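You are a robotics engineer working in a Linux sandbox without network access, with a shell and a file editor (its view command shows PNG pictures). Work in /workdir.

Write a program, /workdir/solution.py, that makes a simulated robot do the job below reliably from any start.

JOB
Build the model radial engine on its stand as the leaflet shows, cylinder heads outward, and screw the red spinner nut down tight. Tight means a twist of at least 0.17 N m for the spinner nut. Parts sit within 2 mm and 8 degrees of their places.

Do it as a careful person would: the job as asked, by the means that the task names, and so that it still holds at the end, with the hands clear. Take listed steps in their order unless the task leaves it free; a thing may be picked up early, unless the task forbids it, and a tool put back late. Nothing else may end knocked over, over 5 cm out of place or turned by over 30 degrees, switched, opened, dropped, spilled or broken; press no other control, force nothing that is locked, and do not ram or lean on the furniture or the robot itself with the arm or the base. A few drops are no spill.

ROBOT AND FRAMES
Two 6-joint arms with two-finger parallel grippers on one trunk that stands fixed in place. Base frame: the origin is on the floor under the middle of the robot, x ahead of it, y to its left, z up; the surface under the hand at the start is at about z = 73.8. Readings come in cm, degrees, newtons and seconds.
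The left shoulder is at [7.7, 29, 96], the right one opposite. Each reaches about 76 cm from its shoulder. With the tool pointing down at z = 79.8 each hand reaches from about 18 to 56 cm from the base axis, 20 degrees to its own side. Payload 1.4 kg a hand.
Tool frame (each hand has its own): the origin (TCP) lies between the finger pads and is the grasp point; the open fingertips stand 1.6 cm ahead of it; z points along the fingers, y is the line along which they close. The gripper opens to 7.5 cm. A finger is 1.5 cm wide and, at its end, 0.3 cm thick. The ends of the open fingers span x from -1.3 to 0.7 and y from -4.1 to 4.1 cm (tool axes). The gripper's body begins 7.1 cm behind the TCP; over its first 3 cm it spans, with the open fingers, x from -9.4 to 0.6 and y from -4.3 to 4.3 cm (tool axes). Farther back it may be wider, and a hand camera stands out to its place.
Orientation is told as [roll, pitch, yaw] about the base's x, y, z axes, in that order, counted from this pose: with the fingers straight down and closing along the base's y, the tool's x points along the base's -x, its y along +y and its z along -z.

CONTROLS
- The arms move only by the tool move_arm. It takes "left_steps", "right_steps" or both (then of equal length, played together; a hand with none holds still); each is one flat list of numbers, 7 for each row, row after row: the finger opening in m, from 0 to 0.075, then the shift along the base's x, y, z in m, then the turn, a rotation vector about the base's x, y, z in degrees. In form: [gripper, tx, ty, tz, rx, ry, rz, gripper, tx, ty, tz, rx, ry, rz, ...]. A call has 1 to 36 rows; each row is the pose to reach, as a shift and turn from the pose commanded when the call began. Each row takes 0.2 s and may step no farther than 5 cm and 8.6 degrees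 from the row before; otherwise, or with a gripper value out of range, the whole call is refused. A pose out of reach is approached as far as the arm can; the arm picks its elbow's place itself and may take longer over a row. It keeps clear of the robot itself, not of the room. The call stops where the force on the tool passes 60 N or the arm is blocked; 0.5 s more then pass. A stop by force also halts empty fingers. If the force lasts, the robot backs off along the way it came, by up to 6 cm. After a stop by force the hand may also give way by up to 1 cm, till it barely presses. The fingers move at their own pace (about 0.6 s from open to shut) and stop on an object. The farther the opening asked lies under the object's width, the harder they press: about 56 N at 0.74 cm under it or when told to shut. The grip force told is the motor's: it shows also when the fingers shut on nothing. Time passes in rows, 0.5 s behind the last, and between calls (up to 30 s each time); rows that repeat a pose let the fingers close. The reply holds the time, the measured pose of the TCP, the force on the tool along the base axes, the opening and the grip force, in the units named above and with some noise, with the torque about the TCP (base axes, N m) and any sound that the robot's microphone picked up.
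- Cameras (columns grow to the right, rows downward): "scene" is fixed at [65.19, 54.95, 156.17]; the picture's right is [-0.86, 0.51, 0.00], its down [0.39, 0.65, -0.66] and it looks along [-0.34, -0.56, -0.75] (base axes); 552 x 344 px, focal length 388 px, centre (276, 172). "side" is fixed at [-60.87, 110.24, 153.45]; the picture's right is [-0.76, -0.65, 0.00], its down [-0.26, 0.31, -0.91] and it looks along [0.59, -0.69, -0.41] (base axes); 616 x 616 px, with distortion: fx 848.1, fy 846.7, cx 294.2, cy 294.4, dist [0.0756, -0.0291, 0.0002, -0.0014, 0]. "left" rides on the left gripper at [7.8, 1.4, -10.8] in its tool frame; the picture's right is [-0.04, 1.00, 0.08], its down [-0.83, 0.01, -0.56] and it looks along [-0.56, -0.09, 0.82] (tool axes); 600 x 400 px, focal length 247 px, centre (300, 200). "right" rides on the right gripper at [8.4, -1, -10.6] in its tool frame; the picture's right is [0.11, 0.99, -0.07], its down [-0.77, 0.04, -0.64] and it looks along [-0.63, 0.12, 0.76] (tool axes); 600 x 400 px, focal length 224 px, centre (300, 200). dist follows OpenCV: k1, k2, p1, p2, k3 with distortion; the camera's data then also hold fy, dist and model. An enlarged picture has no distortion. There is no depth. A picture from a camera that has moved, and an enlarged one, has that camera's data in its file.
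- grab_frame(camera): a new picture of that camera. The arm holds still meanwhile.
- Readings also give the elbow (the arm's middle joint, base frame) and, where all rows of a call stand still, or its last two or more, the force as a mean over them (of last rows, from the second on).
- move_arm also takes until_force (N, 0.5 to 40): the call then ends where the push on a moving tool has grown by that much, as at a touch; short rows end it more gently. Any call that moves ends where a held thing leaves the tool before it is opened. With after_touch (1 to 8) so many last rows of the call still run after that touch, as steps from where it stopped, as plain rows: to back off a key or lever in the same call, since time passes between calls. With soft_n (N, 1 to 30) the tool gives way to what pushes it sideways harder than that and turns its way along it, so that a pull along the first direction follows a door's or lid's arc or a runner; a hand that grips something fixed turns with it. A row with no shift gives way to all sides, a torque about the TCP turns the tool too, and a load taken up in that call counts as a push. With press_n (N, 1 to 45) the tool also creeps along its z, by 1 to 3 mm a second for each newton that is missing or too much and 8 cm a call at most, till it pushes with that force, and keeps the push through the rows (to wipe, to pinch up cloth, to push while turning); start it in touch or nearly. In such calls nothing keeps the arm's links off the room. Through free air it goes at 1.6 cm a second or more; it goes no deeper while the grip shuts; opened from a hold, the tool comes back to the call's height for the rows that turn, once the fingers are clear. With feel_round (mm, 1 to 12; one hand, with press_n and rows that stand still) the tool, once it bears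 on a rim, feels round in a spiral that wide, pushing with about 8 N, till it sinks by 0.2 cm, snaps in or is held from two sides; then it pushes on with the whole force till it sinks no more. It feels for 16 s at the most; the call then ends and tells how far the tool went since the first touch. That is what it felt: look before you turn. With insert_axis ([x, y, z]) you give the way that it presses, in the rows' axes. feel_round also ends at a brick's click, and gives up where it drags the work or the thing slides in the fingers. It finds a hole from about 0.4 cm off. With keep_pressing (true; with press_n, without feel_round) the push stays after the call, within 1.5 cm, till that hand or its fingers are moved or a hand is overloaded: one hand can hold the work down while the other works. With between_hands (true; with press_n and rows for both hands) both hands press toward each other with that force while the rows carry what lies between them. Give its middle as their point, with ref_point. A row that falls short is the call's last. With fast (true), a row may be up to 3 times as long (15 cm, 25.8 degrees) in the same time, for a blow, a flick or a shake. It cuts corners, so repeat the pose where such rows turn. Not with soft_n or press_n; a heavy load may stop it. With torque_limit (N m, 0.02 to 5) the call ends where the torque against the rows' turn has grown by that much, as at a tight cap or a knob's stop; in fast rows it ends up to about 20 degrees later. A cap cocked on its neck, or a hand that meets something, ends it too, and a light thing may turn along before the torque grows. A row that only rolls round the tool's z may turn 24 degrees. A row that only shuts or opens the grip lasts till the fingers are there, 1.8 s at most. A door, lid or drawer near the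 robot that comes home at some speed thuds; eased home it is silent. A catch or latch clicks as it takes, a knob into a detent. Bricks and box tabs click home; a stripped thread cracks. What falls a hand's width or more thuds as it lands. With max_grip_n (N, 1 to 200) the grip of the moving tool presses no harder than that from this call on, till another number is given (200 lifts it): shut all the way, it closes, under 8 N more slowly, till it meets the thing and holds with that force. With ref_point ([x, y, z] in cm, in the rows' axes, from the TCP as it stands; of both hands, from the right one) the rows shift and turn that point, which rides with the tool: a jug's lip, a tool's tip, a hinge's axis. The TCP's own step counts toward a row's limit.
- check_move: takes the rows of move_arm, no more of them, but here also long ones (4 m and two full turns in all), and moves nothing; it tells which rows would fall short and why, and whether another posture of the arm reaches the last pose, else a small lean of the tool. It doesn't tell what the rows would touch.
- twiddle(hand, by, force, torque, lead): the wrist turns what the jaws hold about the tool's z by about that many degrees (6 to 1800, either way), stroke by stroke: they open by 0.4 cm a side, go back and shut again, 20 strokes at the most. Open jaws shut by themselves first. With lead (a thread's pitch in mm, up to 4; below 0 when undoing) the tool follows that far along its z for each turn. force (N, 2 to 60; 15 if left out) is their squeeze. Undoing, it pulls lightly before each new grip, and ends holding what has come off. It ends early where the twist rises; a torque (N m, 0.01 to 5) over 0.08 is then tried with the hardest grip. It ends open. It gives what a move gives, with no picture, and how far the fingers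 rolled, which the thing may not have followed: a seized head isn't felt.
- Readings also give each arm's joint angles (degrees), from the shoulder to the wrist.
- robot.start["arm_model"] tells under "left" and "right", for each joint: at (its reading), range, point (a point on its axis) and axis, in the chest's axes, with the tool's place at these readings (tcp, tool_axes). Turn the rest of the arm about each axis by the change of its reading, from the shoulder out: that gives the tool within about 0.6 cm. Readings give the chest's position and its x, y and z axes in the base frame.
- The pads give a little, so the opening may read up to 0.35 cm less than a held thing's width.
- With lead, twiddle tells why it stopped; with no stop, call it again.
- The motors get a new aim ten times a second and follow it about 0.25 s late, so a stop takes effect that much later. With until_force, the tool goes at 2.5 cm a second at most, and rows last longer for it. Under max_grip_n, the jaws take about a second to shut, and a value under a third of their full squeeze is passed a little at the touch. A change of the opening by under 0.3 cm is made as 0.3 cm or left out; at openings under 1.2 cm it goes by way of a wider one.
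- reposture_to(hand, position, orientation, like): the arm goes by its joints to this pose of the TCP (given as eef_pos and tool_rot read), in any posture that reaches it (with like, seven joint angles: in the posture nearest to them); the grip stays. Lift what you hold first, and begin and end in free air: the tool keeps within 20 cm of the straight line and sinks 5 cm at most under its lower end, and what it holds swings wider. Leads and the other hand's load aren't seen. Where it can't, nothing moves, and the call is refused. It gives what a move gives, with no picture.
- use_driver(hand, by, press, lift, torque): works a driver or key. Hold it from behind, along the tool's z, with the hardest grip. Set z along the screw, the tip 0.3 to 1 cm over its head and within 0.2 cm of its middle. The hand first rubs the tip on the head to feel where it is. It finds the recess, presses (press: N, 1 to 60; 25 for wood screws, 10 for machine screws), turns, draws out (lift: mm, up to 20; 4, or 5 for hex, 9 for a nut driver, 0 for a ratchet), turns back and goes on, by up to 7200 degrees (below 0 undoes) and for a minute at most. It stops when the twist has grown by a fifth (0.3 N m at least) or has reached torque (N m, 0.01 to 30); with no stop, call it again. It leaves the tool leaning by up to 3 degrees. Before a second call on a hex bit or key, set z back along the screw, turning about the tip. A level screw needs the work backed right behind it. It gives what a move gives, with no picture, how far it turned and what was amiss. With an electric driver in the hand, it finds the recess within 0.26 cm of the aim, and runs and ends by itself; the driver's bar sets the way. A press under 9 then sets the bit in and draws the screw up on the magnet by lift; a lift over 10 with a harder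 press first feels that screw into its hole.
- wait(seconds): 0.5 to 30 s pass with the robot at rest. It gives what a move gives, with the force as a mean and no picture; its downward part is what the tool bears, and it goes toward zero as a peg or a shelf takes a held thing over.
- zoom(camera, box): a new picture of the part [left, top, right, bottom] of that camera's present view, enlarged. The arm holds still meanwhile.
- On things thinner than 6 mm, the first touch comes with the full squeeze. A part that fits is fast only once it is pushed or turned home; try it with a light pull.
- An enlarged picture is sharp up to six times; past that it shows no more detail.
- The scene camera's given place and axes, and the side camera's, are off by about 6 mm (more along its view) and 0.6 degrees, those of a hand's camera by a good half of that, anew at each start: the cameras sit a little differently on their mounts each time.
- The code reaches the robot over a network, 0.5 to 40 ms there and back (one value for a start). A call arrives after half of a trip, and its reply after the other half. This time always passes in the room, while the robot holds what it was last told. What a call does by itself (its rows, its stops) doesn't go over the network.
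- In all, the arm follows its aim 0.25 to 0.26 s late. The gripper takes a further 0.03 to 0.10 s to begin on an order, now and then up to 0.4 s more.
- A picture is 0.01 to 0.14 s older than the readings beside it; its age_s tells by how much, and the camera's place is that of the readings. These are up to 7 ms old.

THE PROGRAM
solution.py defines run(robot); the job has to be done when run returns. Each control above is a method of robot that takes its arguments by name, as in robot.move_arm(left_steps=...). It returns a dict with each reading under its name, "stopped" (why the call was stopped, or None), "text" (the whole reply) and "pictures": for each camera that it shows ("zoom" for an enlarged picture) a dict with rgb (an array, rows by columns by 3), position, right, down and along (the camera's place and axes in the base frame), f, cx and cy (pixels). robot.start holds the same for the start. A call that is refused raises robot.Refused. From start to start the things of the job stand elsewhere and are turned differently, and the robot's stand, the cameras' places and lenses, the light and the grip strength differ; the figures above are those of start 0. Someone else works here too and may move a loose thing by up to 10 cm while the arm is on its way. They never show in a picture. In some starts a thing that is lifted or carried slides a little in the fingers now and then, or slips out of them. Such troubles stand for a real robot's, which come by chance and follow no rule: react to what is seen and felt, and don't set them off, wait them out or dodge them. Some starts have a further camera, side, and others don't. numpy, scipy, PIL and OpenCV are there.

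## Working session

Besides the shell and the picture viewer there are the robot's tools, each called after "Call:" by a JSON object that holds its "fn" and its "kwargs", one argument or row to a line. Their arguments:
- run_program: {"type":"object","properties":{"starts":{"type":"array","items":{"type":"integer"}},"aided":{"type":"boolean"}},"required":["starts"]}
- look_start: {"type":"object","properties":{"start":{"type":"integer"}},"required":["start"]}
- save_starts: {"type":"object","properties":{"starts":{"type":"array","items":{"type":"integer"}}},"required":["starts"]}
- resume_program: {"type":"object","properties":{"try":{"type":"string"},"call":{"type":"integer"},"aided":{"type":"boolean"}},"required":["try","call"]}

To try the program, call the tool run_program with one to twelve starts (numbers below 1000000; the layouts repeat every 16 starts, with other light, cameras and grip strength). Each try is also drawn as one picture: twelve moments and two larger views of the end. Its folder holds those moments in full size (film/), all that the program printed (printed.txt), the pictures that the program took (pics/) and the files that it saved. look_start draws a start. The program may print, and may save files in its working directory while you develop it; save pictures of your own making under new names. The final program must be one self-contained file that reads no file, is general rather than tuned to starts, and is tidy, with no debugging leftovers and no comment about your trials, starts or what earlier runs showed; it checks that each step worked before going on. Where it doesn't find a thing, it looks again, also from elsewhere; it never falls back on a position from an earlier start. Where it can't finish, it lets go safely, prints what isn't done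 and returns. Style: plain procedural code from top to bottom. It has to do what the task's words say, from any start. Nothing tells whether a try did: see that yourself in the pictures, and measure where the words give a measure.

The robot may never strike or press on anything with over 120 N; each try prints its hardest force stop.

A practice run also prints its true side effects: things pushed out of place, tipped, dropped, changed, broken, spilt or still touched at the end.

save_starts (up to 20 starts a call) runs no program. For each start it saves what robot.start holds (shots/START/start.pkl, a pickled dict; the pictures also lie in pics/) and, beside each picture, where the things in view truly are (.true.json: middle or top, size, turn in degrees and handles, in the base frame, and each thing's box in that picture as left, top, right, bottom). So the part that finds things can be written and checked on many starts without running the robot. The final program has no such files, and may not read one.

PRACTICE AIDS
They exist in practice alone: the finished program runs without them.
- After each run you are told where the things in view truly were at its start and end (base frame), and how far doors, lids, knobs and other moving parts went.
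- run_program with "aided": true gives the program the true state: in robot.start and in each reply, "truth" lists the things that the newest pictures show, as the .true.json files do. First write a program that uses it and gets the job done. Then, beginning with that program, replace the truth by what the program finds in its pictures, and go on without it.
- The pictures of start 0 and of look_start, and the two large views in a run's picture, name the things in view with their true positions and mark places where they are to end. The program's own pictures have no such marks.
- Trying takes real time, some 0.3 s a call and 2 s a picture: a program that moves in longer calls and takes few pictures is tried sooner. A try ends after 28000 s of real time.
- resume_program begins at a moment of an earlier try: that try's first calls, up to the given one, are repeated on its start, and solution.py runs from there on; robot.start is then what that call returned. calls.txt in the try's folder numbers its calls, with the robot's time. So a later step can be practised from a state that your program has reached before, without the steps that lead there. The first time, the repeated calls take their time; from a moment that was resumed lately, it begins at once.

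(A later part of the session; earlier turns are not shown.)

```bash
cd /workdir && cat src/d_vision.py src/f_motion.py
```

```text
# ---------------------------------------------------------------- fitting shapes to pictures

def as_view(picture):
    """A picture with its camera's pose; own lists the bodies of the gripper that it rides on."""
    pose = shift(picture["position"])
    axes = np.c_[picture["right"], picture["down"], picture["along"]]
    pose[:3, :3] = Rotation.from_matrix(axes).as_matrix()
    return Record(rgb=np.asarray(picture["rgb"], np.uint8), pose=pose, f=picture["f"], own=[],
                  centre=np.array([picture["cx"], picture["cy"]]) - 0.5)


def project(view, points):
    local = (points - view.pose[:3, 3]) @ view.pose[:3, :3]
    return view.centre + view.f * local[..., :2] / np.maximum(local[..., 2:], 0.1)


def sight(view, pixels):
    flat = (np.asarray(pixels, float) - view.centre) / view.f
    return unit(flat @ view.pose[:3, :2].T + view.pose[:3, 2])


def in_frame(view, pixels, border=2):
    return np.all((pixels > border) & (pixels < np.array(view.rgb.shape[1::-1]) - 1 - border), axis=-1)


def cropped(view, point, radius):
    """The part of a view that shows what lies within a radius of a point."""
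    right = unit(np.cross(view.pose[:3, 1], point - view.pose[:3, 3]))
    down = np.cross(unit(point - view.pose[:3, 3]), right)
    corners = point + radius * np.array([right + down, right - down, down - right, -right - down])
    full = np.array(view.rgb.shape[1::-1])
    ahead = carry(inverse(view.pose), corners)[:, 2].min() > 1
    pixels = project(view, corners) if ahead else np.array([(0, 0), full])
    low = np.clip(pixels.min(0) - 8, 0, full - 4).astype(int)
    high = np.clip(pixels.max(0) + 8, low + 4, full).astype(int)
    return Record(rgb=view.rgb[low[1]:high[1], low[0]:high[0]], pose=view.pose, f=view.f, centre=view.centre - low,
                  own=view.own, smoothed={})


def smoothed(view, blur):
    """The picture blurred, with its dark tones spread and its colours stressed."""
    if blur not in view.smoothed:
        tones = np.sqrt(cv2.GaussianBlur(view.rgb.astype(np.float32), (0, 0), blur) + 8) * 20
        mix = np.array([[0.33, 0.34, 0.33], [0.7, -0.7, 0], [0.4, 0.4, -0.8]], np.float32)
        view.smoothed[blur] = cv2.transform(tones, mix)
    return view.smoothed[blur]


def sample(image, pixels):
    pixels = np.asarray(pixels, np.float32)
    return cv2.remap(image, pixels, None, cv2.INTER_LINEAR, borderMode=cv2.BORDER_REPLICATE)


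def outline(view, shape, pose, others=(), spacing=3.0):
    """Evenly spread points on the edges that should show: index in the shape, place, direction and weight."""
    edges = shape.edges
    toward = carry(inverse(pose), view.pose[:3, 3]) - edges[:, :3]
    first = np.einsum("ij,ij->i", toward, edges[:, 6:9]) > 0
    second = np.einsum("ij,ij->i", toward, edges[:, 9:12]) > 0
    index = np.flatnonzero((first != second) | (shape.sharp & first))
    toward = toward[index]
    extent = view.f * edges[index, 12] * length(np.cross(edges[index, 3:6], toward)) / length(toward) ** 2
    weights = np.diff(np.floor(np.cumsum(extent) / spacing), prepend=0)
    index, weights = index[weights > 0], weights[weights > 0]
    points = carry(pose, edges[index, :3])
    keep = in_frame(view, project(view, points))
    keep[keep] = ~hidden(points[keep], view.pose[:3, 3], [(shape, pose), *view.own, *others])
    return index[keep], points[keep], edges[index[keep], 3:6] @ pose[:3, :3].T, weights[keep]


def across(view, points, directions):
    """Pixels of edge points and the edges' normals in the picture."""
    pixels = project(view, points)
    along = unit(project(view, points + 0.01 * directions) - pixels)
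    return pixels, along[:, ::-1] * (1, -1)


def edge_peaks(view, pixels, normals, blur, reach):
    """Along each normal: the offsets of the picture's edges that run the same way, and their strengths (0 to 1)."""
    stride = max(0.5, blur / 1.5)
    steps = np.arange(-np.ceil(reach / stride) - 2, np.ceil(reach / stride) + 3) * stride
    line = pixels[:, None] + steps[:, None] * normals[:, None]
    beside = normals[:, None, ::-1] * (1.0, -1.0) * max(1.0, blur)
    one, two = sample(smoothed(view, blur), line + beside), sample(smoothed(view, blur), line - beside)
    slope = length((one + two)[:, 2:] - (one + two)[:, :-2]) / (4 * stride)
    sideways = length(one - two)[:, 2:-2] / (2 * max(1.0, blur))
    before, here, after = slope[:, :-2], slope[:, 1:-1], slope[:, 2:]
    contrast = here * np.hypot(blur, 0.8) * 2.5
    strength = ((here > before) & (here >= after)) * contrast ** 2 / (contrast ** 2 + 12.0 ** 2)
    strength *= here ** 2 / (here ** 2 + 4 * sideways ** 2 + 1e-9)
    fraction = np.clip((after - before) / np.maximum(2 * (2 * here - before - after), 1e-6), -0.5, 0.5)
    return steps[2:-2] + stride * fraction, strength


def pixel_rates(view, points, pixels, normals):
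    """How far each edge point moves along its normal in the picture for a shift along x, y and z."""
    depth = (points - view.pose[:3, 3]) @ view.pose[:3, 2]
    local = np.c_[normals * view.f, -np.sum(normals * (pixels - view.centre), 1)] / depth[:, None]
    return local @ view.pose[:3, :3].T


def stiffness(shifts, turns, axes=np.eye(3)):
    """Weights of a belief about a pose, from its spreads along and about the given axes."""
    frame = np.kron(np.eye(2), axes[:3, :3])
    return frame @ np.diag(1 / np.r_[np.ones(3) * shifts, np.ones(3) * turns] ** 2) @ frame.T


def fit(views, shape, pose, belief, others=(), slack=0.25, expected=None):
    """Moves a shape from a pose that is off by about slack until its edges lie on those in the views."""
    expected = pose if expected is None else expected
    result = Record(pose=pose, support=0.0, seen=0.0, weights=belief)
    views = [cropped(view, carry(pose, shape.hull.middle), 1.2 * shape.hull.radius + 4 * slack) for view in views]
    scales = [view.f / length(pose[:3, 3] - view.pose[:3, 3]) for view in views]
    rounds = max(1, int(np.ceil(np.log(slack * max(scales) / 0.7) / np.log(1.6)))) + 2
    for stage in range(rounds):
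        sets = []
        for view, scale in zip(views, scales):
            spread = max(0.7, slack * scale / 1.6 ** stage)
            blur = 0.7 if spread < 2.5 else 1.5 if spread < 6 else 3.0
            _, points, directions, weights = outline(view, shape, pose, others, 3.0 if spread < 2.5 else 6.0)
            if len(points) > 5:
                pixels, normals = across(view, points, directions)
                rates = pixel_rates(view, points, pixels, normals)
                rates = np.c_[rates, np.radians(np.cross(points - pose[:3, 3], rates))]
                sets.append((rates, weights, spread, *edge_peaks(view, pixels, normals, blur, 3 * spread + 1)))
        if not sets:
            return Record(pose=pose, support=0.0, seen=0.0, weights=belief)
        step = np.zeros(6)
        for _ in range(5):
            matrix, pull, found, seen = belief.copy(), belief @ offset(pose, expected), 0.0, 0.0
            for rates, weights, spread, places, strength in sets:
                miss = places - (rates @ step)[:, None]
                votes = strength * np.exp(-0.5 * (miss / spread) ** 2)
                total = votes.sum(1) + 1e-9
                trust = weights * total / (total + 0.3) / (4 * spread ** 2)
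                matrix += rates.T @ (rates * trust[:, None])
                pull += rates.T @ (trust * (votes * places).sum(1) / total)
                found += weights @ np.sqrt((strength * np.exp(-0.5 * (miss / 1.2) ** 2)).max(1))
                seen += weights.sum()
            step = np.linalg.solve(matrix, pull)
        pose = nudged(pose, step)
        result = Record(pose=pose, support=found / seen, seen=seen, weights=matrix)
    return result


def best_of(results):
    return max(results, key=lambda result: result.support)


def edge_map(view, middle, half, cell):
    """A small view aimed at a point, cell cm a pixel, with the strength and doubled direction of its edges."""
    view, toward = cropped(view, middle, half), middle - view.pose[:3, 3]
    right = unit(np.cross(view.pose[:3, 1], toward))
    pose = view.pose.copy()
    pose[:3, :3] = np.c_[right, np.cross(unit(toward), right), unit(toward)]
    size = 2 * int(half / cell) + 1
    small = Record(pose=pose, f=length(toward) / cell, centre=np.full(2, size // 2), own=view.own,
                   rgb=np.empty((size, size, 0)))
    grid = np.dstack(np.meshgrid(np.arange(size), np.arange(size)))
    pixels = project(view, pose[:3, 3] + sight(small, grid))
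    blur = max(0.7, round(1.4 * length(pixels[size // 2, size // 2] - pixels[size // 2, size // 2 + 1])) / 2)
    image = sample(smoothed(view, blur), pixels)
    dx, dy = cv2.Sobel(image, -1, 1, 0, scale=0.3), cv2.Sobel(image, -1, 0, 1, scale=0.3)
    power = (dx ** 2 + dy ** 2).sum(2)
    small.valid = ndimage.binary_erosion(in_frame(view, pixels))
    small.strength = power / (power + 12.0 ** 2) * small.valid
    small.direction = np.arctan2(2 * (dx * dy).sum(2), (dx ** 2 - dy ** 2).sum(2))
    return small


def search(view, shape, poses, reach, others=(), cell=0.08):
    """Slides the shape, in each of the poses, across the view; returns (score, pose) pairs, the best first."""
    middle = np.mean([carry(pose, shape.hull.middle) for pose in poses], 0)
    small = edge_map(view, middle, 1.1 * shape.hull.radius + reach + 0.3, cell)
    span = int(reach / cell)
    layers = []
    for k in range(12):
        layer = (small.strength * np.exp(4 * (np.cos(small.direction - k * np.pi / 6) - 1))).astype(np.float32)
        layer = cv2.GaussianBlur(layer, (0, 0), 0.8) - 0.7 * cv2.GaussianBlur(layer, (0, 0), 5)
        layers.append(np.pad(layer, span))
    windows = np.lib.stride_tricks.sliding_window_view(np.array(layers), (2 * span + 1,) * 2, axis=(1, 2))
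    results = []
    for pose in poses:
        _, points, directions, weights = outline(small, shape, pose, others, 2.5)
        pixels, normals = across(small, points, directions)
        column, row = pixels.round().astype(int).T
        layer = np.round(np.arctan2(normals[:, 1], normals[:, 0]) * 12 / np.pi).astype(int) % 12
        scores = np.tensordot(weights.astype(np.float32), windows[layer, row, column], 1) / (weights.sum() + 10)
        down, right = np.subtract(np.unravel_index(scores.argmax(), scores.shape), span)
        results.append((scores.max(), shift(small.pose[:3, :2] @ (right, down) * cell) @ pose))
    return sorted(results, key=lambda result: -result[0])


# ---------------------------------------------------------------- moving the arms

OPEN = 7.5
DRAG = np.array([0.38, 0.7, 0.4, 0.5, 0.55, 0.38])
BACKLASH = np.array([0.12, 0.04, 0, 0, 0.1, 0.04])
LEVERS = np.array([[0, 1, 0, 0, 0, 0], [0, 0.8, 1, 0, 0, 0], [0, 0.3, 0.35, 1, 0, 0], [0, 0, 0, 0, 1, 0]])
SWEEP = np.array([0.7, 0.6, 0.55, 0.4, 0.3, 0.2])
PALM_SKIN = np.vstack([skin(PALM, 1.4), np.linspace((0.6, -4.3, -8.8), (0.6, 4.3, -8.8), 30)])
FINGER_SKIN = np.vstack([skin(Record(solids=[one]), spacing) for one, spacing in zip(FINGER.solids, (0.7, 0.35, 1.2))])


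def new_arm(hand, start):
    """What is known of an arm: its camera's mount, its joints' errors, and the lag that friction gives them."""
    mount = inverse(read_pose(start, hand)) @ as_view(start["pictures"][hand]).pose
    camera = joined(box(-1.4, 1.4, -1.4, 1.4, -2.8, 0.2, mount), rod(carry(mount, (0, 0, -1.3)), (-4.4, 0, -13), 0.7))
    return Record(hand=hand, mount=mount, lens=as_view(start["pictures"][hand]), errors=np.zeros(12), held=None,
                  aim=read_pose(start, hand), aim_known=False, opening=OPEN, failed=[], sag=np.zeros(6),
                  drag=DRAG.copy(), way=np.zeros(6), skin=np.vstack([PALM_SKIN, skin(camera, 0.8)]))


def read_pose(reply, hand):
    pose = shift(reply[hand + "_eef_pos"])
    pose[:3, :3] = Rotation.from_euler("xyz", reply[hand + "_tool_rot"], degrees=True).as_matrix()
    return pose @ POINT_DOWN


def misreading(errors, q):
    """How far the joints truly are from their readings: a fixed offset each, and a bend under the arm's weight."""
    slopes = np.concatenate([np.cumsum(q[..., 1:4], -1), q[..., 4:5]], -1) - (0, FOREARM_BEND, 0, 90)
    return errors[:6] + errors[6:12] * (np.sin(np.radians(slopes)) @ LEVERS)


def take_in(w, reply):
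    w.reply = reply
    for hand, arm in w.arms.items():
        arm.readings = joints_for(hand, read_pose(reply, hand))[0] - BACKLASH * arm.way
        arm.q = arm.readings + misreading(arm.errors, arm.readings)
        arm.tool = tool_at(hand, arm.q)
        arm.gap = reply[hand + "_finger_gap"]


def play(w, arm, commands, **options):
    """Sends rows of joint angles. After a call that ended early, the pose that the arm aims at is roughly known."""
    poses = tool_at(arm.hand, commands - misreading(arm.errors, np.array(commands)))
    rows = []
    for start, end in zip([arm.aim, *poses], poses):
        step = offset(start, end)
        count = int(max(length(step[:3]) / 4.8, length(step[3:]) / 7.5)) + 1
        rows += [nudged(start, step * (k + 1) / count) for k in range(count)]
    while rows:
        steps = np.array([offset(arm.aim, row) for row in rows[:36]])
        steps = steps[np.cumsum(length(steps[:, 3:]) > 85) == 0]
        flat = np.c_[np.full(len(steps), arm.opening / 100), steps[:, :3] / 100, steps[:, 3:]].ravel().tolist()
        take_in(w, w.robot.move_arm(**{arm.hand + "_steps": flat}, **options))
        if w.reply["stopped"] or any("out of reach" in key for key in w.reply):
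            note("STOPPED", w.reply["stopped"], [(k, v) for k, v in w.reply.items() if "reach" in k])  #dev
            arm.aim, arm.aim_known = read_pose(w.reply, arm.hand), False
            return False
        arm.aim, rows = rows[len(steps) - 1], rows[len(steps):]
    return True


def renew_aim(w, arm):
    """In free air: tells the arm an absolute pose, so that the pose it aims at is known exactly again."""
    if not arm.aim_known:
        position, orientation, joints = [w.reply[arm.hand + name] for name in ("_eef_pos", "_tool_rot", "_joint angles")]
        try:
            reply = w.robot.reposture_to(hand=arm.hand, position=position, orientation=orientation, like=joints)
        except w.robot.Refused:
            note("REFUSED reposture")  #dev
            return
        arm.aim, arm.aim_known = read_pose(w.reply, arm.hand), True
        take_in(w, reply)


def leading(arm, path, pace):
    """Rows along a path of joint angles, eased at both ends, with each joint told a little ahead of its friction."""
    path = np.vstack([arm.q, path])
    poses = tool_at(arm.hand, path)
    steps = np.array([offset(start, end) for start, end in zip(poses, poses[1:])])
    done = np.r_[0, np.cumsum(np.maximum(length(steps[:, :3]) / pace, length(steps[:, 3:]) / min(6, 4 * pace)) + 1e-9)]
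    time = np.linspace(0, 1, int(1.2 * done[-1]) + 3)[1:]
    time = (time + time ** 2 * (3 - 2 * time)) / 2 * done[-1]
    rows, anchor = [], arm.q
    for row in np.transpose([np.interp(time, done, joint) for joint in path.T]):
        moving = abs(row - anchor) > 0.04
        arm.way, anchor = np.where(moving, np.sign(row - anchor), arm.way), np.where(moving, row, anchor)
        rows.append(row + arm.sag + arm.way * arm.drag)
    return rows + rows[-1:]


def follow(w, arm, path, pace=3.0):
    """Moves through free air along a path of joint angles, and learns the joints' lag from where they come to rest."""
    if not play(w, arm, leading(arm, path, pace)):
        return False
    miss = np.clip(path[-1] - arm.q, -0.8, 0.8)
    arm.sag = np.clip(arm.sag + 0.35 * miss, -1.5, 1.5)
    arm.drag = np.clip(arm.drag + 0.08 * arm.way * miss, 0.4 * DRAG, 2.5 * DRAG)
    return True


def straight(arm, start, end):
    """Joint angles along the straight line between two tool poses, and the least room that they leave."""
    step = offset(start, end)
    count = int(max(length(step[:3]), length(step[3:]) / 4)) + 1
    path, room = joints_for(arm.hand, np.array([nudged(start, step * (k + 1) / count) for k in range(count)]))
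    return path, room.min()


def slide(w, arm, pose, pace=1.0):
    return follow(w, arm, straight(arm, arm.tool, pose)[0], pace)


def home_in(w, arm, pose):
    """Slides to a pose, with up to three corrections; tells whether the tool got there."""
    for _ in range(4):
        if not slide(w, arm, pose) or close_to(pose, arm.tool, 0.22, 2) or not close_to(pose, arm.tool, 1.5, 9):
            break
    return close_to(pose, arm.tool, 0.45, 9)


def push(w, arm, poses, pace):
    """Moves through poses at which the tool may meet something; the soft joints then press it on lightly."""
    path = np.vstack([straight(arm, start, end)[0] for start, end in zip([arm.tool, *poses], poses)])
    return play(w, arm, leading(arm, path, pace))


def set_fingers(w, arm, opening, **options):
    arm.opening = float(np.clip(opening, 0, OPEN))
    take_in(w, w.robot.move_arm(**{arm.hand + "_steps": [arm.opening / 100, 0, 0, 0, 0, 0, 0] * 3}, **options))


def clearance(arm, q, opening, bodies, load=np.zeros((0, 3))):
    """How far hand, wrist and load keep from the bodies at these joint angles, beyond a margin that grows upward."""
    finger = FINGER_SKIN + (0, opening / 2, 0)
    hand = np.vstack([finger, finger * (1, -1, 1), arm.skin])
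    margins = np.r_[np.interp(length(hand - (0, 0, 1.6)), (4, 9, 14), (0.1, 0.15, 0.7)), np.zeros(len(load)),
                    np.ones(len(WRIST_MOTORS))]
    _, _, wrist, _, tool = links(arm.hand, np.atleast_2d(q))
    points = np.hstack([local @ pose[:, :3, :3].transpose(0, 2, 1) + pose[:, None, :3, 3]
                        for pose, local in ((tool, np.vstack([hand, load])), (wrist, WRIST_MOTORS))])
    return (distances(points.reshape(-1, 3), bodies, 3.0).reshape(len(tool), -1) - margins).min(1)


def way_points(arm, ends):
    """Joint angles by which a way between two poses may lead: above and beside them, and scattered in between."""
    inward = unit((SHOULDER[arm.hand] - ends[:, :3, 3]) * (1, 1, 0))
    poses = [raised(ends, back * inward + (0, 0, rise)) for rise, back in product((2, 4, 7, 11, 16, 22), (0, 4, 10, -5))]
    scatter = np.random.default_rng(len(arm.failed))
    between = np.linspace(*joints_for(arm.hand, ends)[0], 5)[[0, 0, 1, 2, 3, 4, 4]]
    q = between + scatter.normal(size=(16, 7, 6)) * scatter.uniform(0.2, 1, (16, 7, 1)) * (15, 20, 20, 25, 20, 45)
    q, room = joints_for(arm.hand, np.vstack([*poses, *tool_at(arm.hand, q)]))
    return q[(room > 1.5) & (abs(q[:, 4] - 90) < 75)]


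def travel(w, arm, pose):
    """Goes to a pose by the shortest way that keeps clear of everything known."""
    renew_aim(w, arm)
    ends, opening, other = np.array([arm.tool, pose]), max(arm.gap, arm.opening), w.arms[OTHER[arm.hand]]
    load = carry(arm.held.in_hand, arm.held.kind.skin) if arm.held else np.zeros((0, 3))
    bodies = obstacles(w) + [(HAND_BULK, other.tool), (FOREARM_BULK, links(other.hand, other.q)[1])]
    nodes = np.vstack([arm.q, joints_for(arm.hand, pose)[0], way_points(arm, ends)])
    free = clearance(arm, nodes, opening, bodies, load)
    at_ends = free[:2]
    nodes = nodes[free >= needed_room(arm, nodes, ends, at_ends)]
    places = tool_at(arm.hand, nodes)[:, :3, 3]
    spans = cdist(nodes * SWEEP, nodes * SWEEP) + 0.5
    costs, lack = spans + cdist(places, places), {}
    while True:
        before, route = dijkstra(costs, indices=0, return_predecessors=True)[1], [1]
        while route[0]:
            route.insert(0, before[route[0]])
        unchecked = [edge for edge in zip(route, route[1:]) if edge not in lack]
        if not unchecked or len(lack) > 1500:
            break
        for one, two in unchecked:
            path = np.linspace(nodes[one], nodes[two], int(1.3 * spans[one, two]) + 2)
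            lack[one, two] = max(needed_room(arm, path, ends, at_ends) - clearance(arm, path, opening, bodies, load))
            costs[one, two] += 60 * max(0, lack[one, two]) + 1000 * (lack[one, two] > 0.9)
    worst = max(lack.get(edge, np.inf) for edge in zip(route, route[1:]))
    if worst > 0.2 or len(lack) > 60: note("tight travel", worst, len(lack), len(nodes), route)  #dev
    path = np.vstack([np.linspace(nodes[one], nodes[two], int(spans[one, two]) + 2)[1:]
                      for one, two in zip(route, route[1:])])
    return worst <= 0.9 and follow(w, arm, path, 2.5 if arm.held else 3.8)


def needed_room(arm, q, ends, at_ends):
    """The clearance wanted on the way: it grows with the distance from the way's ends, where it may be small."""
    away = cdist(tool_at(arm.hand, q)[:, :3, 3], ends[:, :3, 3])
    return np.minimum(1.5, (at_ends - 0.3 + 0.15 * away).min(1))


def park(w, arm):
    pose = shift(27, 37 * SIDE[arm.hand], 110) @ spin(2, 15 * SIDE[arm.hand]) @ spin(1, -20) @ POINT_DOWN
    return close_to(arm.tool, pose, 5, 30) or travel(w, arm, pose)
```

```bash
cd /workdir && cat src/g_looking.py src/h_finding.py
```

```text
# ---------------------------------------------------------------- taking pictures, and measuring the robot by the stand

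def zoomed(w, arm, left, top, width):
    height = width * arm.lens.rgb.shape[0] / arm.lens.rgb.shape[1]
    part = [float(edge) for edge in (left, top, left + width, top + height)]
    view = as_view(w.robot.zoom(camera=arm.hand, box=part)["pictures"]["zoom"])
    view.pose, view.hand, view.readings = arm.tool @ arm.mount, arm.hand, arm.readings
    view.own, view.wide = gripper_bodies(arm.tool, arm.gap), False
    remember(view, arm)  #dev
    return view


def close_up(w, arm, point, radius):
    """A picture by the hand's camera of what lies within a radius of a point."""
    arm.lens.pose = arm.tool @ arm.mount
    full = np.array(arm.lens.rgb.shape[1::-1])
    depth = max(1, carry(inverse(arm.lens.pose), point)[2])
    size = full * np.clip(2 * radius * arm.lens.f / depth / full[1], 1 / 6, 1)
    left, top = np.clip(project(arm.lens, np.asarray(point)) - size / 2, 0, full - size)
    return zoomed(w, arm, left, top, size[0])


def stitched(images):
    """Images joined from top to bottom, with their exposures levelled at the seams."""
    gains = np.cumprod([1] + [(one[-2:].mean() + 1) / (two[:2].mean() + 1) for one, two in zip(images, images[1:])])
    return np.vstack([cv2.convertScaleAbs(image, alpha=gain / gains.max()) for image, gain in zip(images, gains)])


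def panorama(w, arm):
    """The two thirds of the camera's view that the gripper leaves mostly free, at three times the detail."""
    height, width = np.divide(arm.lens.rgb.shape[:2], 3)
    tiles = [[zoomed(w, arm, column * width, row * height, width) for column in range(3)] for row in range(2)]
    columns = [stitched([tile.rgb for tile in column]).swapaxes(0, 1) for column in zip(*tiles)]
    tiles[0][0].rgb, tiles[0][0].wide = np.ascontiguousarray(stitched(columns).swapaxes(0, 1)), True
    return tiles[0][0]


def aim_camera(w, arm, point, distance, bearing, tilt):
    """Brings the hand's camera to see a point from about that distance and bearing, with the tool tilted so."""
    line = arm.mount[:3, :3] @ unit((0, -0.3, 1))
    changes = product((0, -5, 5, -10, 10, 20), range(-60, 61, 15), range(-16, 41, 8))
    for farther, turn, more in sorted(changes, key=lambda change: length(np.divide(change, (6, 20, 10)))):
        pose = spin(2, bearing + turn) @ spin(1, -tilt - more) @ POINT_DOWN
        pose[:3, 3] = point - pose[:3, :3] @ (arm.mount[:3, 3] + (distance + farther) * line)
        q, room = joints_for(arm.hand, pose)
        if room > 4 and clearance(arm, q, arm.gap, obstacles(w))[0] > 1.8:
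            return travel(w, arm, pose)
    return False


def spot_stand(w, views):
    """The stand's rough place, from the view that shows it best."""
    found = []
    for view, x, y in product(views, (32, 46, 60), range(-35, 36, 14)):
        if in_frame(view, project(view, np.array([x, y, 78]))):
            back = (view.pose[:3, 3] - (x, y, 75)) * 0.04
            found.append(search(view, w.stand_shape, [shift((x, y, 75) + k * back) for k in range(-2, 3)], 9,
                                cell=0.35)[0])
    score, pose = max(found, key=lambda one: one[0])
    note("stand spotted", score, pose[:3, 3])  #dev
    return pose if score > 0.2 else None


def measure_stand(w, view, turned=True):
    """Fits the stand in a view whose own pose is only roughly known; its turn is searched for where it's unknown."""
    back = (view.pose[:3, 3] - w.stand[:3, 3]) * 0.03
    poses = [shift(k * back) @ w.stand for k in range(-4, 5)]
    result = fit([view], w.stand_shape, search(view, w.stand_shape, poses, 9, cell=0.25)[0][1], stiffness(3, 4),
                 slack=0.4)
    if not turned:
        turns = search(view, w.stand_shape, result.pose @ spin(2, np.arange(0, 40, 1.5)), 0.1, cell=0.1)
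        result = max([fit([view], w.stand_shape, pose, stiffness(3, 4), slack=0.1) for _, pose in turns[:4]],
                     key=lambda one: one.support)
    return result


def measure_mount(arm, views):
    """Corrects the camera's place on the gripper by where it sees the fingers."""
    views = [Record(**{**vars(view), "pose": arm.mount, "own": []}) for view in views]
    pair = [FINGER.edges * np.r_[np.tile((1, side, 1), 4), 1] + np.eye(13)[1] * side * arm.gap / 2 for side in (1, -1)]
    shape = joined(*[Record(edges=edges, solids=[solid(edges[abs(edges[:, 2] - z) < half, :3])
                                                 for z, half in ((-2.9, 1.85), (0.3, 1.35))]) for edges in pair])
    depths = [shift(unit(arm.mount[:3, 3]) * k) for k in np.arange(-1.2, 1.3, 0.2)]
    starts = [pose for view in views[:2] for _, pose in search(view, shape, depths, 1.0)[:2]]
    result = max([fit(views, shape, pose, stiffness(0.3, 0.35), slack=0.12, expected=np.eye(4)) for pose in starts],
                 key=lambda one: one.support)
    note("mount", arm.hand, offset(np.eye(4), result.pose), result.support)  #dev
    arm.mount = inverse(result.pose) @ arm.mount


def calibrate(w, views):
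    """Finds the joints' errors, the stand's pose and the kit's size that explain all sightings of the stand."""
    sightings = []
    for view in views:
        result = measure_stand(w, view)
        note("sighting", view.hand, result.support, result.seen, offset(w.stand, result.pose))  #dev
        if result.support > 0.6 and result.seen > 200:
            seen = inverse(view.pose) @ result.pose
            from_tool = w.arms[view.hand].mount @ seen
            rates = np.array([offset(*tool_at(view.hand, [view.readings, view.readings + play_]) @ from_tool)
                              for play_ in 0.12 * np.eye(6)])
            doubt = rates.T @ rates + 4 * inverse(result.weights) + np.diag([0.04] * 3 + [0.1] * 3) ** 2
            sightings.append((view, seen, inverse(np.linalg.cholesky(doubt))))
    if min(sum(view.hand == hand for view, _, _ in sightings) for hand in SIDE) < 3:
        return False
    spreads = np.r_[5, 5, 2, 0.01, 0.01, 10, 0.06, np.tile([1, 1, 1, 2, 2, 2] + [0.5] * 6 + [0.2] * 3, 2)]
    values = least_squares(calibration_misses, 0 * spreads, loss="soft_l1", max_nfev=12, args=(w, sightings, spreads))
    note("calibration", values.x * spreads, "rms", np.sqrt(np.mean(values.fun ** 2)))  #dev
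    values = values.x * spreads
    w.stand = nudged(w.stand, values[:6])
    resize_kit(w, w.scale * (1 + values[6]))
    for arm, own in zip(w.arms.values(), values[7:].reshape(2, -1)):
        arm.errors, arm.mount = own[:12], nudged(np.eye(4), np.r_[0, 0, 0, own[12:]]) @ arm.mount
    take_in(w, w.reply)
    for view in views:
        tool = tool_at(view.hand, view.readings + misreading(w.arms[view.hand].errors, view.readings))
        view.pose, view.own = tool @ w.arms[view.hand].mount, gripper_bodies(tool, OPEN)
    return True


def calibration_misses(unknowns, w, sightings, spreads):
    values = unknowns * spreads
    stand, misses = nudged(w.stand, values[:6]), [unknowns]
    for hand, own in zip(w.arms, values[7:].reshape(2, -1)):
        readings, seen, weights = map(np.array, zip(*[(view.readings, *rest) for view, *rest in sightings
                                                      if view.hand == hand]))
        seen[:, :3, 3] *= 1 + values[6]
        mount = nudged(np.eye(4), np.r_[0, 0, 0, own[12:]]) @ w.arms[hand].mount
        steps = offset(stand, tool_at(hand, readings + misreading(own, readings)) @ mount @ seen)
        misses.append((weights @ steps[:, :, None]).ravel())
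    return np.concatenate(misses)


# ---------------------------------------------------------------- finding the board, the leaflet and the parts

BOARD_THICKNESS, PLAN_CELL = 0.85, 0.25
SURE, LIKELY = 0.72, 0.55


def plan_view(w, views, height, bodies):
    """The table seen from above, as the views agree on it, with the board's colour made (100, 100, 100)."""
    x, y = np.mgrid[-34:34:PLAN_CELL, -58:58:PLAN_CELL]
    points = carry(w.board, np.dstack([x, y, np.full(x.shape, height)]))
    coarse, layers = points[1::4, 1::4], []
    for view in views:
        pixels = project(view, points)
        covered = hidden(coarse.reshape(-1, 3), view.pose[:3, 3], view.own + bodies).reshape(coarse.shape[:2])
        shown = in_frame(view, pixels) & ~np.kron(ndimage.binary_dilation(covered), np.ones((4, 4), bool))
        layer = sample(cv2.blur(view.rgb, (3, 3)), pixels).astype(np.float32)
        board = shown & (np.hypot((x + 3) / 12, y / 32) < 1)
        if board.sum() > 500:
            layers.append(np.where(shown[..., None], layer * 100 / (np.median(layer[board], 0) + 1), np.inf))
    layers = np.sort(layers, 0)
    count = np.isfinite(layers).sum(0)
    image = np.take_along_axis(layers, np.array([(count - 1) // 2, count // 2]), 0).mean(0)
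    return Record(x=x, y=y, points=points, shown=count[..., 0] > 0, image=np.where(count > 0, image, 100))


def find_board(w, views):
    """The board's pose and edges: the rectangle round the stand along which the brightness drops most."""
    w.board = shift(w.stand[:3, 3])
    plan = plan_view(w, views, 0, [(w.stand_shape, w.stand)])
    light = np.where(plan.shown, np.minimum(plan.image.mean(2), 100), np.nan).astype(np.float32)
    x, y = np.arange(-26, 22, 0.2), np.arange(-50, 50, 0.2)
    grid, found = np.dstack([*np.meshgrid(x, y, indexing="ij"), np.zeros((len(x), len(y)))]), []
    for turn in np.arange(-35, 35, 0.4):
        pose = shift(w.stand[:3, 3]) @ spin(2, turn)
        image = sample(light, (carry(pose, grid) - plan.points[0, 0])[..., 1::-1] / PLAN_CELL)
        total, edges = 0, []
        for places, strip in ((x, image[:, abs(y) < 35]), (y, image[abs(x + 3) < 13].T)):
            rise = np.nan_to_num(np.clip(strip[2:] - strip[:-2], -30, 30)).mean(1)
            for side in (-1, 1):
                drop = -side * rise * (side * places[1:-1] > 0.4 * places.max())
                total, edges = total + drop.max() * strip.shape[1], edges + [places[1 + drop.argmax()]]
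        found.append((total, pose, edges))
    _, w.board, w.edges = max(found, key=lambda one: one[0])


def levelled(view, shape, pose, height):
    """The pose slid along the line of sight to a given height."""
    line = carry(pose, shape.hull.middle) - view.pose[:3, 3]
    return shift(line * (height - pose[2, 3]) / line[2]) @ pose


def find_leaflet(w, views):
    """The leaflet, which leans back behind the board, as a body."""
    views = [Record(rgb=cv2.resize(view.rgb, None, fx=0.25, fy=0.25, interpolation=cv2.INTER_AREA), pose=view.pose,
                    f=view.f / 4, centre=(view.centre + 0.5) / 4 - 0.5, own=view.own) for view in views]
    shapes = [scaled(joined(box(0, 0.2, -21.3, 21.3, 0.4, 30.7, spin(1, 30))), size) for size in np.arange(0.94, 1.07, 0.02)]
    poses = [w.board @ shift(back, 0, -BOARD_THICKNESS) @ spin(2, turn)
             for back, turn in product((13, 18, 23), range(-15, 16, 5))]
    found, belief = [], stiffness((3, 3, 0.3), (0.5, 0.5, 5))
    for shape, view in product(shapes[1::2], views):
        score, pose = search(view, shape, poses, 14, cell=0.5)[0]
        found.append((score, shape, levelled(view, shape, pose, poses[0][2, 3])))
    first = max([fit(views, shape, pose, belief, slack=1.0) for _, shape, pose in sorted(found, key=lambda one: -one[0])[:4]],
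                key=lambda one: one.support)
    start = shift(*first.pose[:2, 3], poses[0][2, 3]) @ spin(2, heading(first.pose))
    result, shape = max([(fit(views, shape, start, belief, slack=1.0), shape) for shape in shapes],
                        key=lambda one: one[0].support)
    note("leaflet", first.support, result.support, carry(inverse(w.board), result.pose[:3, 3]))  #dev
    return (shape, result.pose) if result.support > 0.4 else None


def on_stand(w, point):
    return length(point[:2] - w.stand[:2, 3]) < PLATE_RADIUS * w.scale + 0.5 and point[2] > w.stand[2, 3] + 2.5


def floor_at(w, point):
    x, y, _ = carry(inverse(w.board), point)
    return w.stand[2, 3] - BOARD_THICKNESS * (not (w.edges[0] < x < w.edges[1] and w.edges[2] < y < w.edges[3]))


def stands_free(kind, pose, bodies):
    """Whether a part in this pose stays out of the bodies; a shaft may pass through its middle."""
    points = kind.skin[length(kind.skin[:, :2]) > 0.8]
    return distances(carry(pose, points), bodies, 0.1).min() > -0.4


def settled(w, view, shape, pose):
    """A pose slid along the line of sight until the shape lies on the board or, beside or over its edge, the table."""
    if lean(pose) < 7:
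        pose = upright(pose)
    pose = levelled(view, shape, pose, resting(shape, pose, w.stand[2, 3])[2, 3])
    corners = carry(pose, shape.hull.corners)
    support = corners[corners[:, 2].argmin()] if 1 < lean(pose) < 30 else carry(pose, shape.hull.middle)
    return levelled(view, shape, pose, resting(shape, pose, floor_at(w, support))[2, 3])


def standing_out(w, plan):
    """How much each place in a plan view differs from the bare board or table."""
    tones = np.ma.masked_where(np.dstack([~plan.shown] * 3), np.sqrt(plan.image + 4))
    within = (plan.y[0] > w.edges[2]) & (plan.y[0] < w.edges[3])
    tones[:, within] -= np.ma.median(tones[:, within], 1, keepdims=True)
    tones[:, ~within] -= np.ma.median(tones[plan.x[:, 0] > w.edges[0]][:, ~within], 0)
    tones = tones.filled(0)
    tones -= (cv2.medianBlur(np.clip(tones * 20 + 128, 0, 255).astype(np.uint8), 61) - 128.0) / 20
    x0, x1, y0, y1 = np.add(w.edges, (-6, 14, -15, 18))
    near = (plan.x > x0) & (plan.x < x1) & (plan.y > y0) & (plan.y < y1)
    return np.minimum(length(tones - 0.5 * tones.mean(2, keepdims=True)), 1.5) * plan.shown * near


def likely_places(plan, contrast, kind):
    """Where the plan view stands out in about the colour of a kind of part, the likeliest place first."""
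    tint = np.log((plan.image + 8) / (kind.colour + 8)) @ np.array([[1, -1, 0], [0, -1, 1], [0, 0.4, 0]]).T
    blobs = ndimage.grey_opening(contrast / (1 + (length(tint) / 0.25) ** 2), 2)
    blobs = ndimage.gaussian_filter(blobs, 0.7 / PLAN_CELL)
    peaks = (blobs == ndimage.maximum_filter(blobs, int(2.5 / PLAN_CELL))) & (blobs > 0.08)
    return plan.points[peaks][np.argsort(-blobs[peaks])]


def best_views(views, point, bodies, count):
    """The views that show the surroundings of a point largest and least hidden."""
    around = point + np.array(list(product((-2.5, 0, 2.5), (-2.5, 0, 2.5), (0.5,))))
    rated = []
    for view in views:
        line = view.pose[:3, 3] - point
        shown = np.mean(in_frame(view, project(view, around)) & ~hidden(around, view.pose[:3, 3], view.own + bodies))
        if shown > 0.5:
            rated.append((shown ** 3 * line[2] / length(line) ** 2, view))
    return [view for _, view in sorted(rated, key=lambda one: -one[0])[:count]]


def measure(view, kind, pose, belief, others, slack):
    """Fits a part in a view: first its rough shape, then its fine one where that shows."""
    result = fit([view], kind.shape, pose, belief, others, slack)
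    if kind.fine is kind.shape or not result.seen:
        return result
    turns = spin(2, np.arange(0, 1, 0.25) * kind.tooth) if kind.tooth else [np.eye(4)]
    fine = max([fit([view], kind.fine, result.pose @ turn, belief, others, 0.03, pose @ turn) for turn in turns],
               key=lambda one: one.support)
    return fine if fine.support > result.support - 0.1 else result


def fused(kind, results):
    """The pose that several fits agree on."""
    weights = [inverse(inverse(result.weights) + np.diag([0.15] * 3 + [1.5] * 3) ** 2) * result.support ** 6
               for result in results]
    pull = sum(weight @ offset(results[0].pose, alike(kind, result.pose, results[0].pose))
               for weight, result in zip(weights, results))
    return nudged(results[0].pose, np.linalg.solve(sum(weights) + 1e-9 * np.eye(6), pull))


def alike(kind, pose, other):
    """Of the poses in which a part looks the same as in this one, the nearest to the other."""
    relative = inverse(pose) @ other
    turn = np.degrees(np.arctan2(relative[1, 0] - relative[0, 1], relative[0, 0] + relative[1, 1]))
    return pose @ spin(2, np.round(turn / kind.period) * kind.period if kind.period else turn)


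def turns_on_table(w, kind, rests, point):
    """The ways in which a part may be turned near a point: lying level, or sloping down over an edge of the board."""
    x, y, _ = carry(inverse(w.board), point)
    board, reach = spin(2, heading(w.board)), min(half_size(kind, rests[0]) + 1, 5)
    tips = zip(np.subtract(w.edges, (x, x, y, y)), (spin(1, -14), spin(1, 14), spin(0, 14), spin(0, -14)))
    slopes = [np.eye(4)] + [board @ tip @ board.T for apart, tip in tips if abs(apart) < reach]
    return np.vstack([slope @ spin(2, np.arange(0, 360 if abs(rest[2, 2]) < 0.99 else max(kind.period, 1), 6)) @ rest
                      for rest, slope in product(rests, slopes)])


def turns_on_stand(kind):
    """The ways in which a part that fell on the stand may be turned."""
    if kind.period > 90:
        rolls = (0, 30, -30, 75, -75, 120, -120, 180) if kind.period == 360 else (0, 20, -20)
        tilts = [spin(1, pitch) @ spin(0, roll) for pitch, roll in product((0, 15, -15, 32, -32), rolls)]
    else:
        tilts = [spin(0, roll) @ spin(2, turn) for roll, turn in product(range(0, 181, 12), range(0, kind.period or 1, 30))]
    return np.vstack([spin(2, np.arange(0, 360, 8 if kind.period else 12 / max(length(tilt[:2, 2]), 0.03))) @ tilt
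                      for tilt in tilts])


def half_size(kind, turn):
    corners = carry(turn, kind.shape.hull.corners) - carry(turn, kind.shape.hull.middle)
    return length(corners[:, :2]).max()


def lodged(w, view, kind, pose):
    """A pose slid along the line of sight to the lowest place on the stand at which there is room for the part."""
    lowest = resting(kind.shape, pose, w.stand[2, 3] + PLATE_TOP * w.scale)[2, 3]
    poses = (levelled(view, kind.shape, pose, lowest + rise) for rise in np.arange(0, 12, 0.4))
    return next((one for one in poses if stands_free(kind, one, [(w.engine, w.stand)])), pose)


def match(w, views, kind, turns, point, bodies):
    """How well a kind of part, turned in one of the given ways, explains what the views show near a point."""
    shape, size, aloft = kind.shape, half_size(kind, turns[0]), on_stand(w, point)
    poses = [shift(point - carry(turn, shape.hull.middle)) @ turn for turn in turns]
    poses = poses if aloft else [resting(shape, pose, floor_at(w, point)) for pose in poses]
    found = [(score, pose, view) for view in views[:2] for score, pose
             in search(view, shape, poses, 3 if aloft else size + 0.5, [] if aloft else bodies, max(0.07, size / 30))]
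    best, tried, belief = Record(kind=kind, pose=None, score=0.0), [], stiffness((1, 1, 0.5), 8)
    for score, pose, view in sorted(found, key=lambda one: -one[0])[:30]:
        pose = lodged(w, view, kind, pose) if aloft else settled(w, view, shape, pose)
        if score > 0.1 and len(tried) < 3 + 2 * aloft and not any(close_to(pose, old, 0.8, 13) for old in tried):
            tried.append(pose)
            pose, support = confirm(views, kind, fit([view], shape, pose, belief, bodies, 0.12 + size / 30).pose, bodies)
            pose = pose if aloft else settled(w, views[0], shape, pose)
            if support > best.score and stands_free(kind, pose, bodies):
                best = Record(kind=kind, pose=pose, score=support, unseated=False)
    return best


def confirm(views, kind, pose, bodies):
    """Fits a part near a pose in each of the views; returns the pose that they agree on and how well it is borne out."""
    results = [fit([view], kind.shape, search(view, kind.shape, [pose], 0.9, bodies)[0][1], stiffness((1, 1, 0.5), 8),
                   bodies, 0.1) for view in views]
    whole = sum(outline(Record(**{**vars(view), "own": []}), kind.shape, pose)[3].sum() for view in views)
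    seen = [result.seen for result in results]
    return fused(kind, results), np.dot(seen, [result.support for result in results]) / max(sum(seen), 0.7 * whole, 70)


def as_bodies(parts):
    return [(part.kind.shape, part.pose) for part in parts]


def lacking(kind, parts):
    return kind.count - sum(part.kind is kind for part in parts)


def places_on_stand(w, kind):
    """Where on the stand to look for the part that went astray, beginning where it was last known to be."""
    if not w.astray or w.astray.kind is not kind:
        return []
    points = [carry(w.stand @ spin(2, turn), (out, 0, CASE_TOP * w.scale + 1))
              for out, step in ((0, 360), (4.2, 60), (8, 30)) for turn in range(0, 360, step)]
    return sorted(points, key=lambda point: length(point[:2] - w.astray.pose[:2, 3]))


def find_parts(w, views):
    """Finds the parts that aren't built in yet: those that still lie where they lay, then the clear matches, then the
    best of the doubtful ones. A match counts less where a close look has failed to bear one out."""
    fixed, found, doubtful = [(w.engine, w.stand), w.leaflet], [], []
    for part in w.loose:
        near = best_views(views, part.pose[:3, 3], fixed, 3)
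        pose, support = confirm(near, part.kind, part.pose, obstacles(w, part)[2:]) if near else (part.pose, 0)
        found += [part] * bool(support > SURE and close_to(part.pose, alike(part.kind, pose, part.pose), 1, 12))
    plan = plan_view(w, views, 0.6, fixed)
    contrast = standing_out(w, plan)
    for kind in sorted(w.kinds.values(), key=lambda kind: -kind.count * kind.shape.hull.radius):
        for point in [*likely_places(plan, contrast, kind), *places_on_stand(w, kind)]:
            aloft, bodies = on_stand(w, point), fixed + as_bodies(found)
            if not lacking(kind, w.built + found):
                break
            if not aloft and (sum(part.kind is kind for part in doubtful) > 12
                              or distances(point + [(0, 0, 0), (0, 0, 1.5)], bodies, 1).min() < 0.5):
                continue
            if near := best_views(views, point, fixed, 3):
                turns = turns_on_stand(kind) if aloft else turns_on_table(w, kind, kind.rests[:1], point)
                part = match(w, near, kind, turns, point, bodies)
                if not aloft and kind.rests[1:] and part.score < SURE + 0.04 and (w.astray or part.score > 0.3):
                    fallen = match(w, near, kind, turns_on_table(w, kind, kind.rests[1:], point), point, bodies)
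                    part = fallen if fallen.score > part.score + 0.02 else part
                if aloft: note("  aloft", point, part.score, part.score and (part.pose[:3, 3], int(lean(part.pose))))  #dev
                if part.pose is not None:
                    part.score -= 0.08 * sum(old.kind is kind and length(old.pose[:3, 3] - part.pose[:3, 3]) < 2
                                             for old in w.refuted)
                (found if part.score > SURE else doubtful).append(part)
    note("  doubtful", [(g.kind.name, round(float(g.score), 2), g.pose[:3, 3].round()) for g in doubtful if g.score > 0.5])  #dev
    for part in sorted(doubtful, key=lambda one: -one.score):
        if (part.score > LIKELY and lacking(part.kind, w.built + found)
                and stands_free(part.kind, part.pose, fixed + as_bodies(found))):
            found.append(part)
    return found
```

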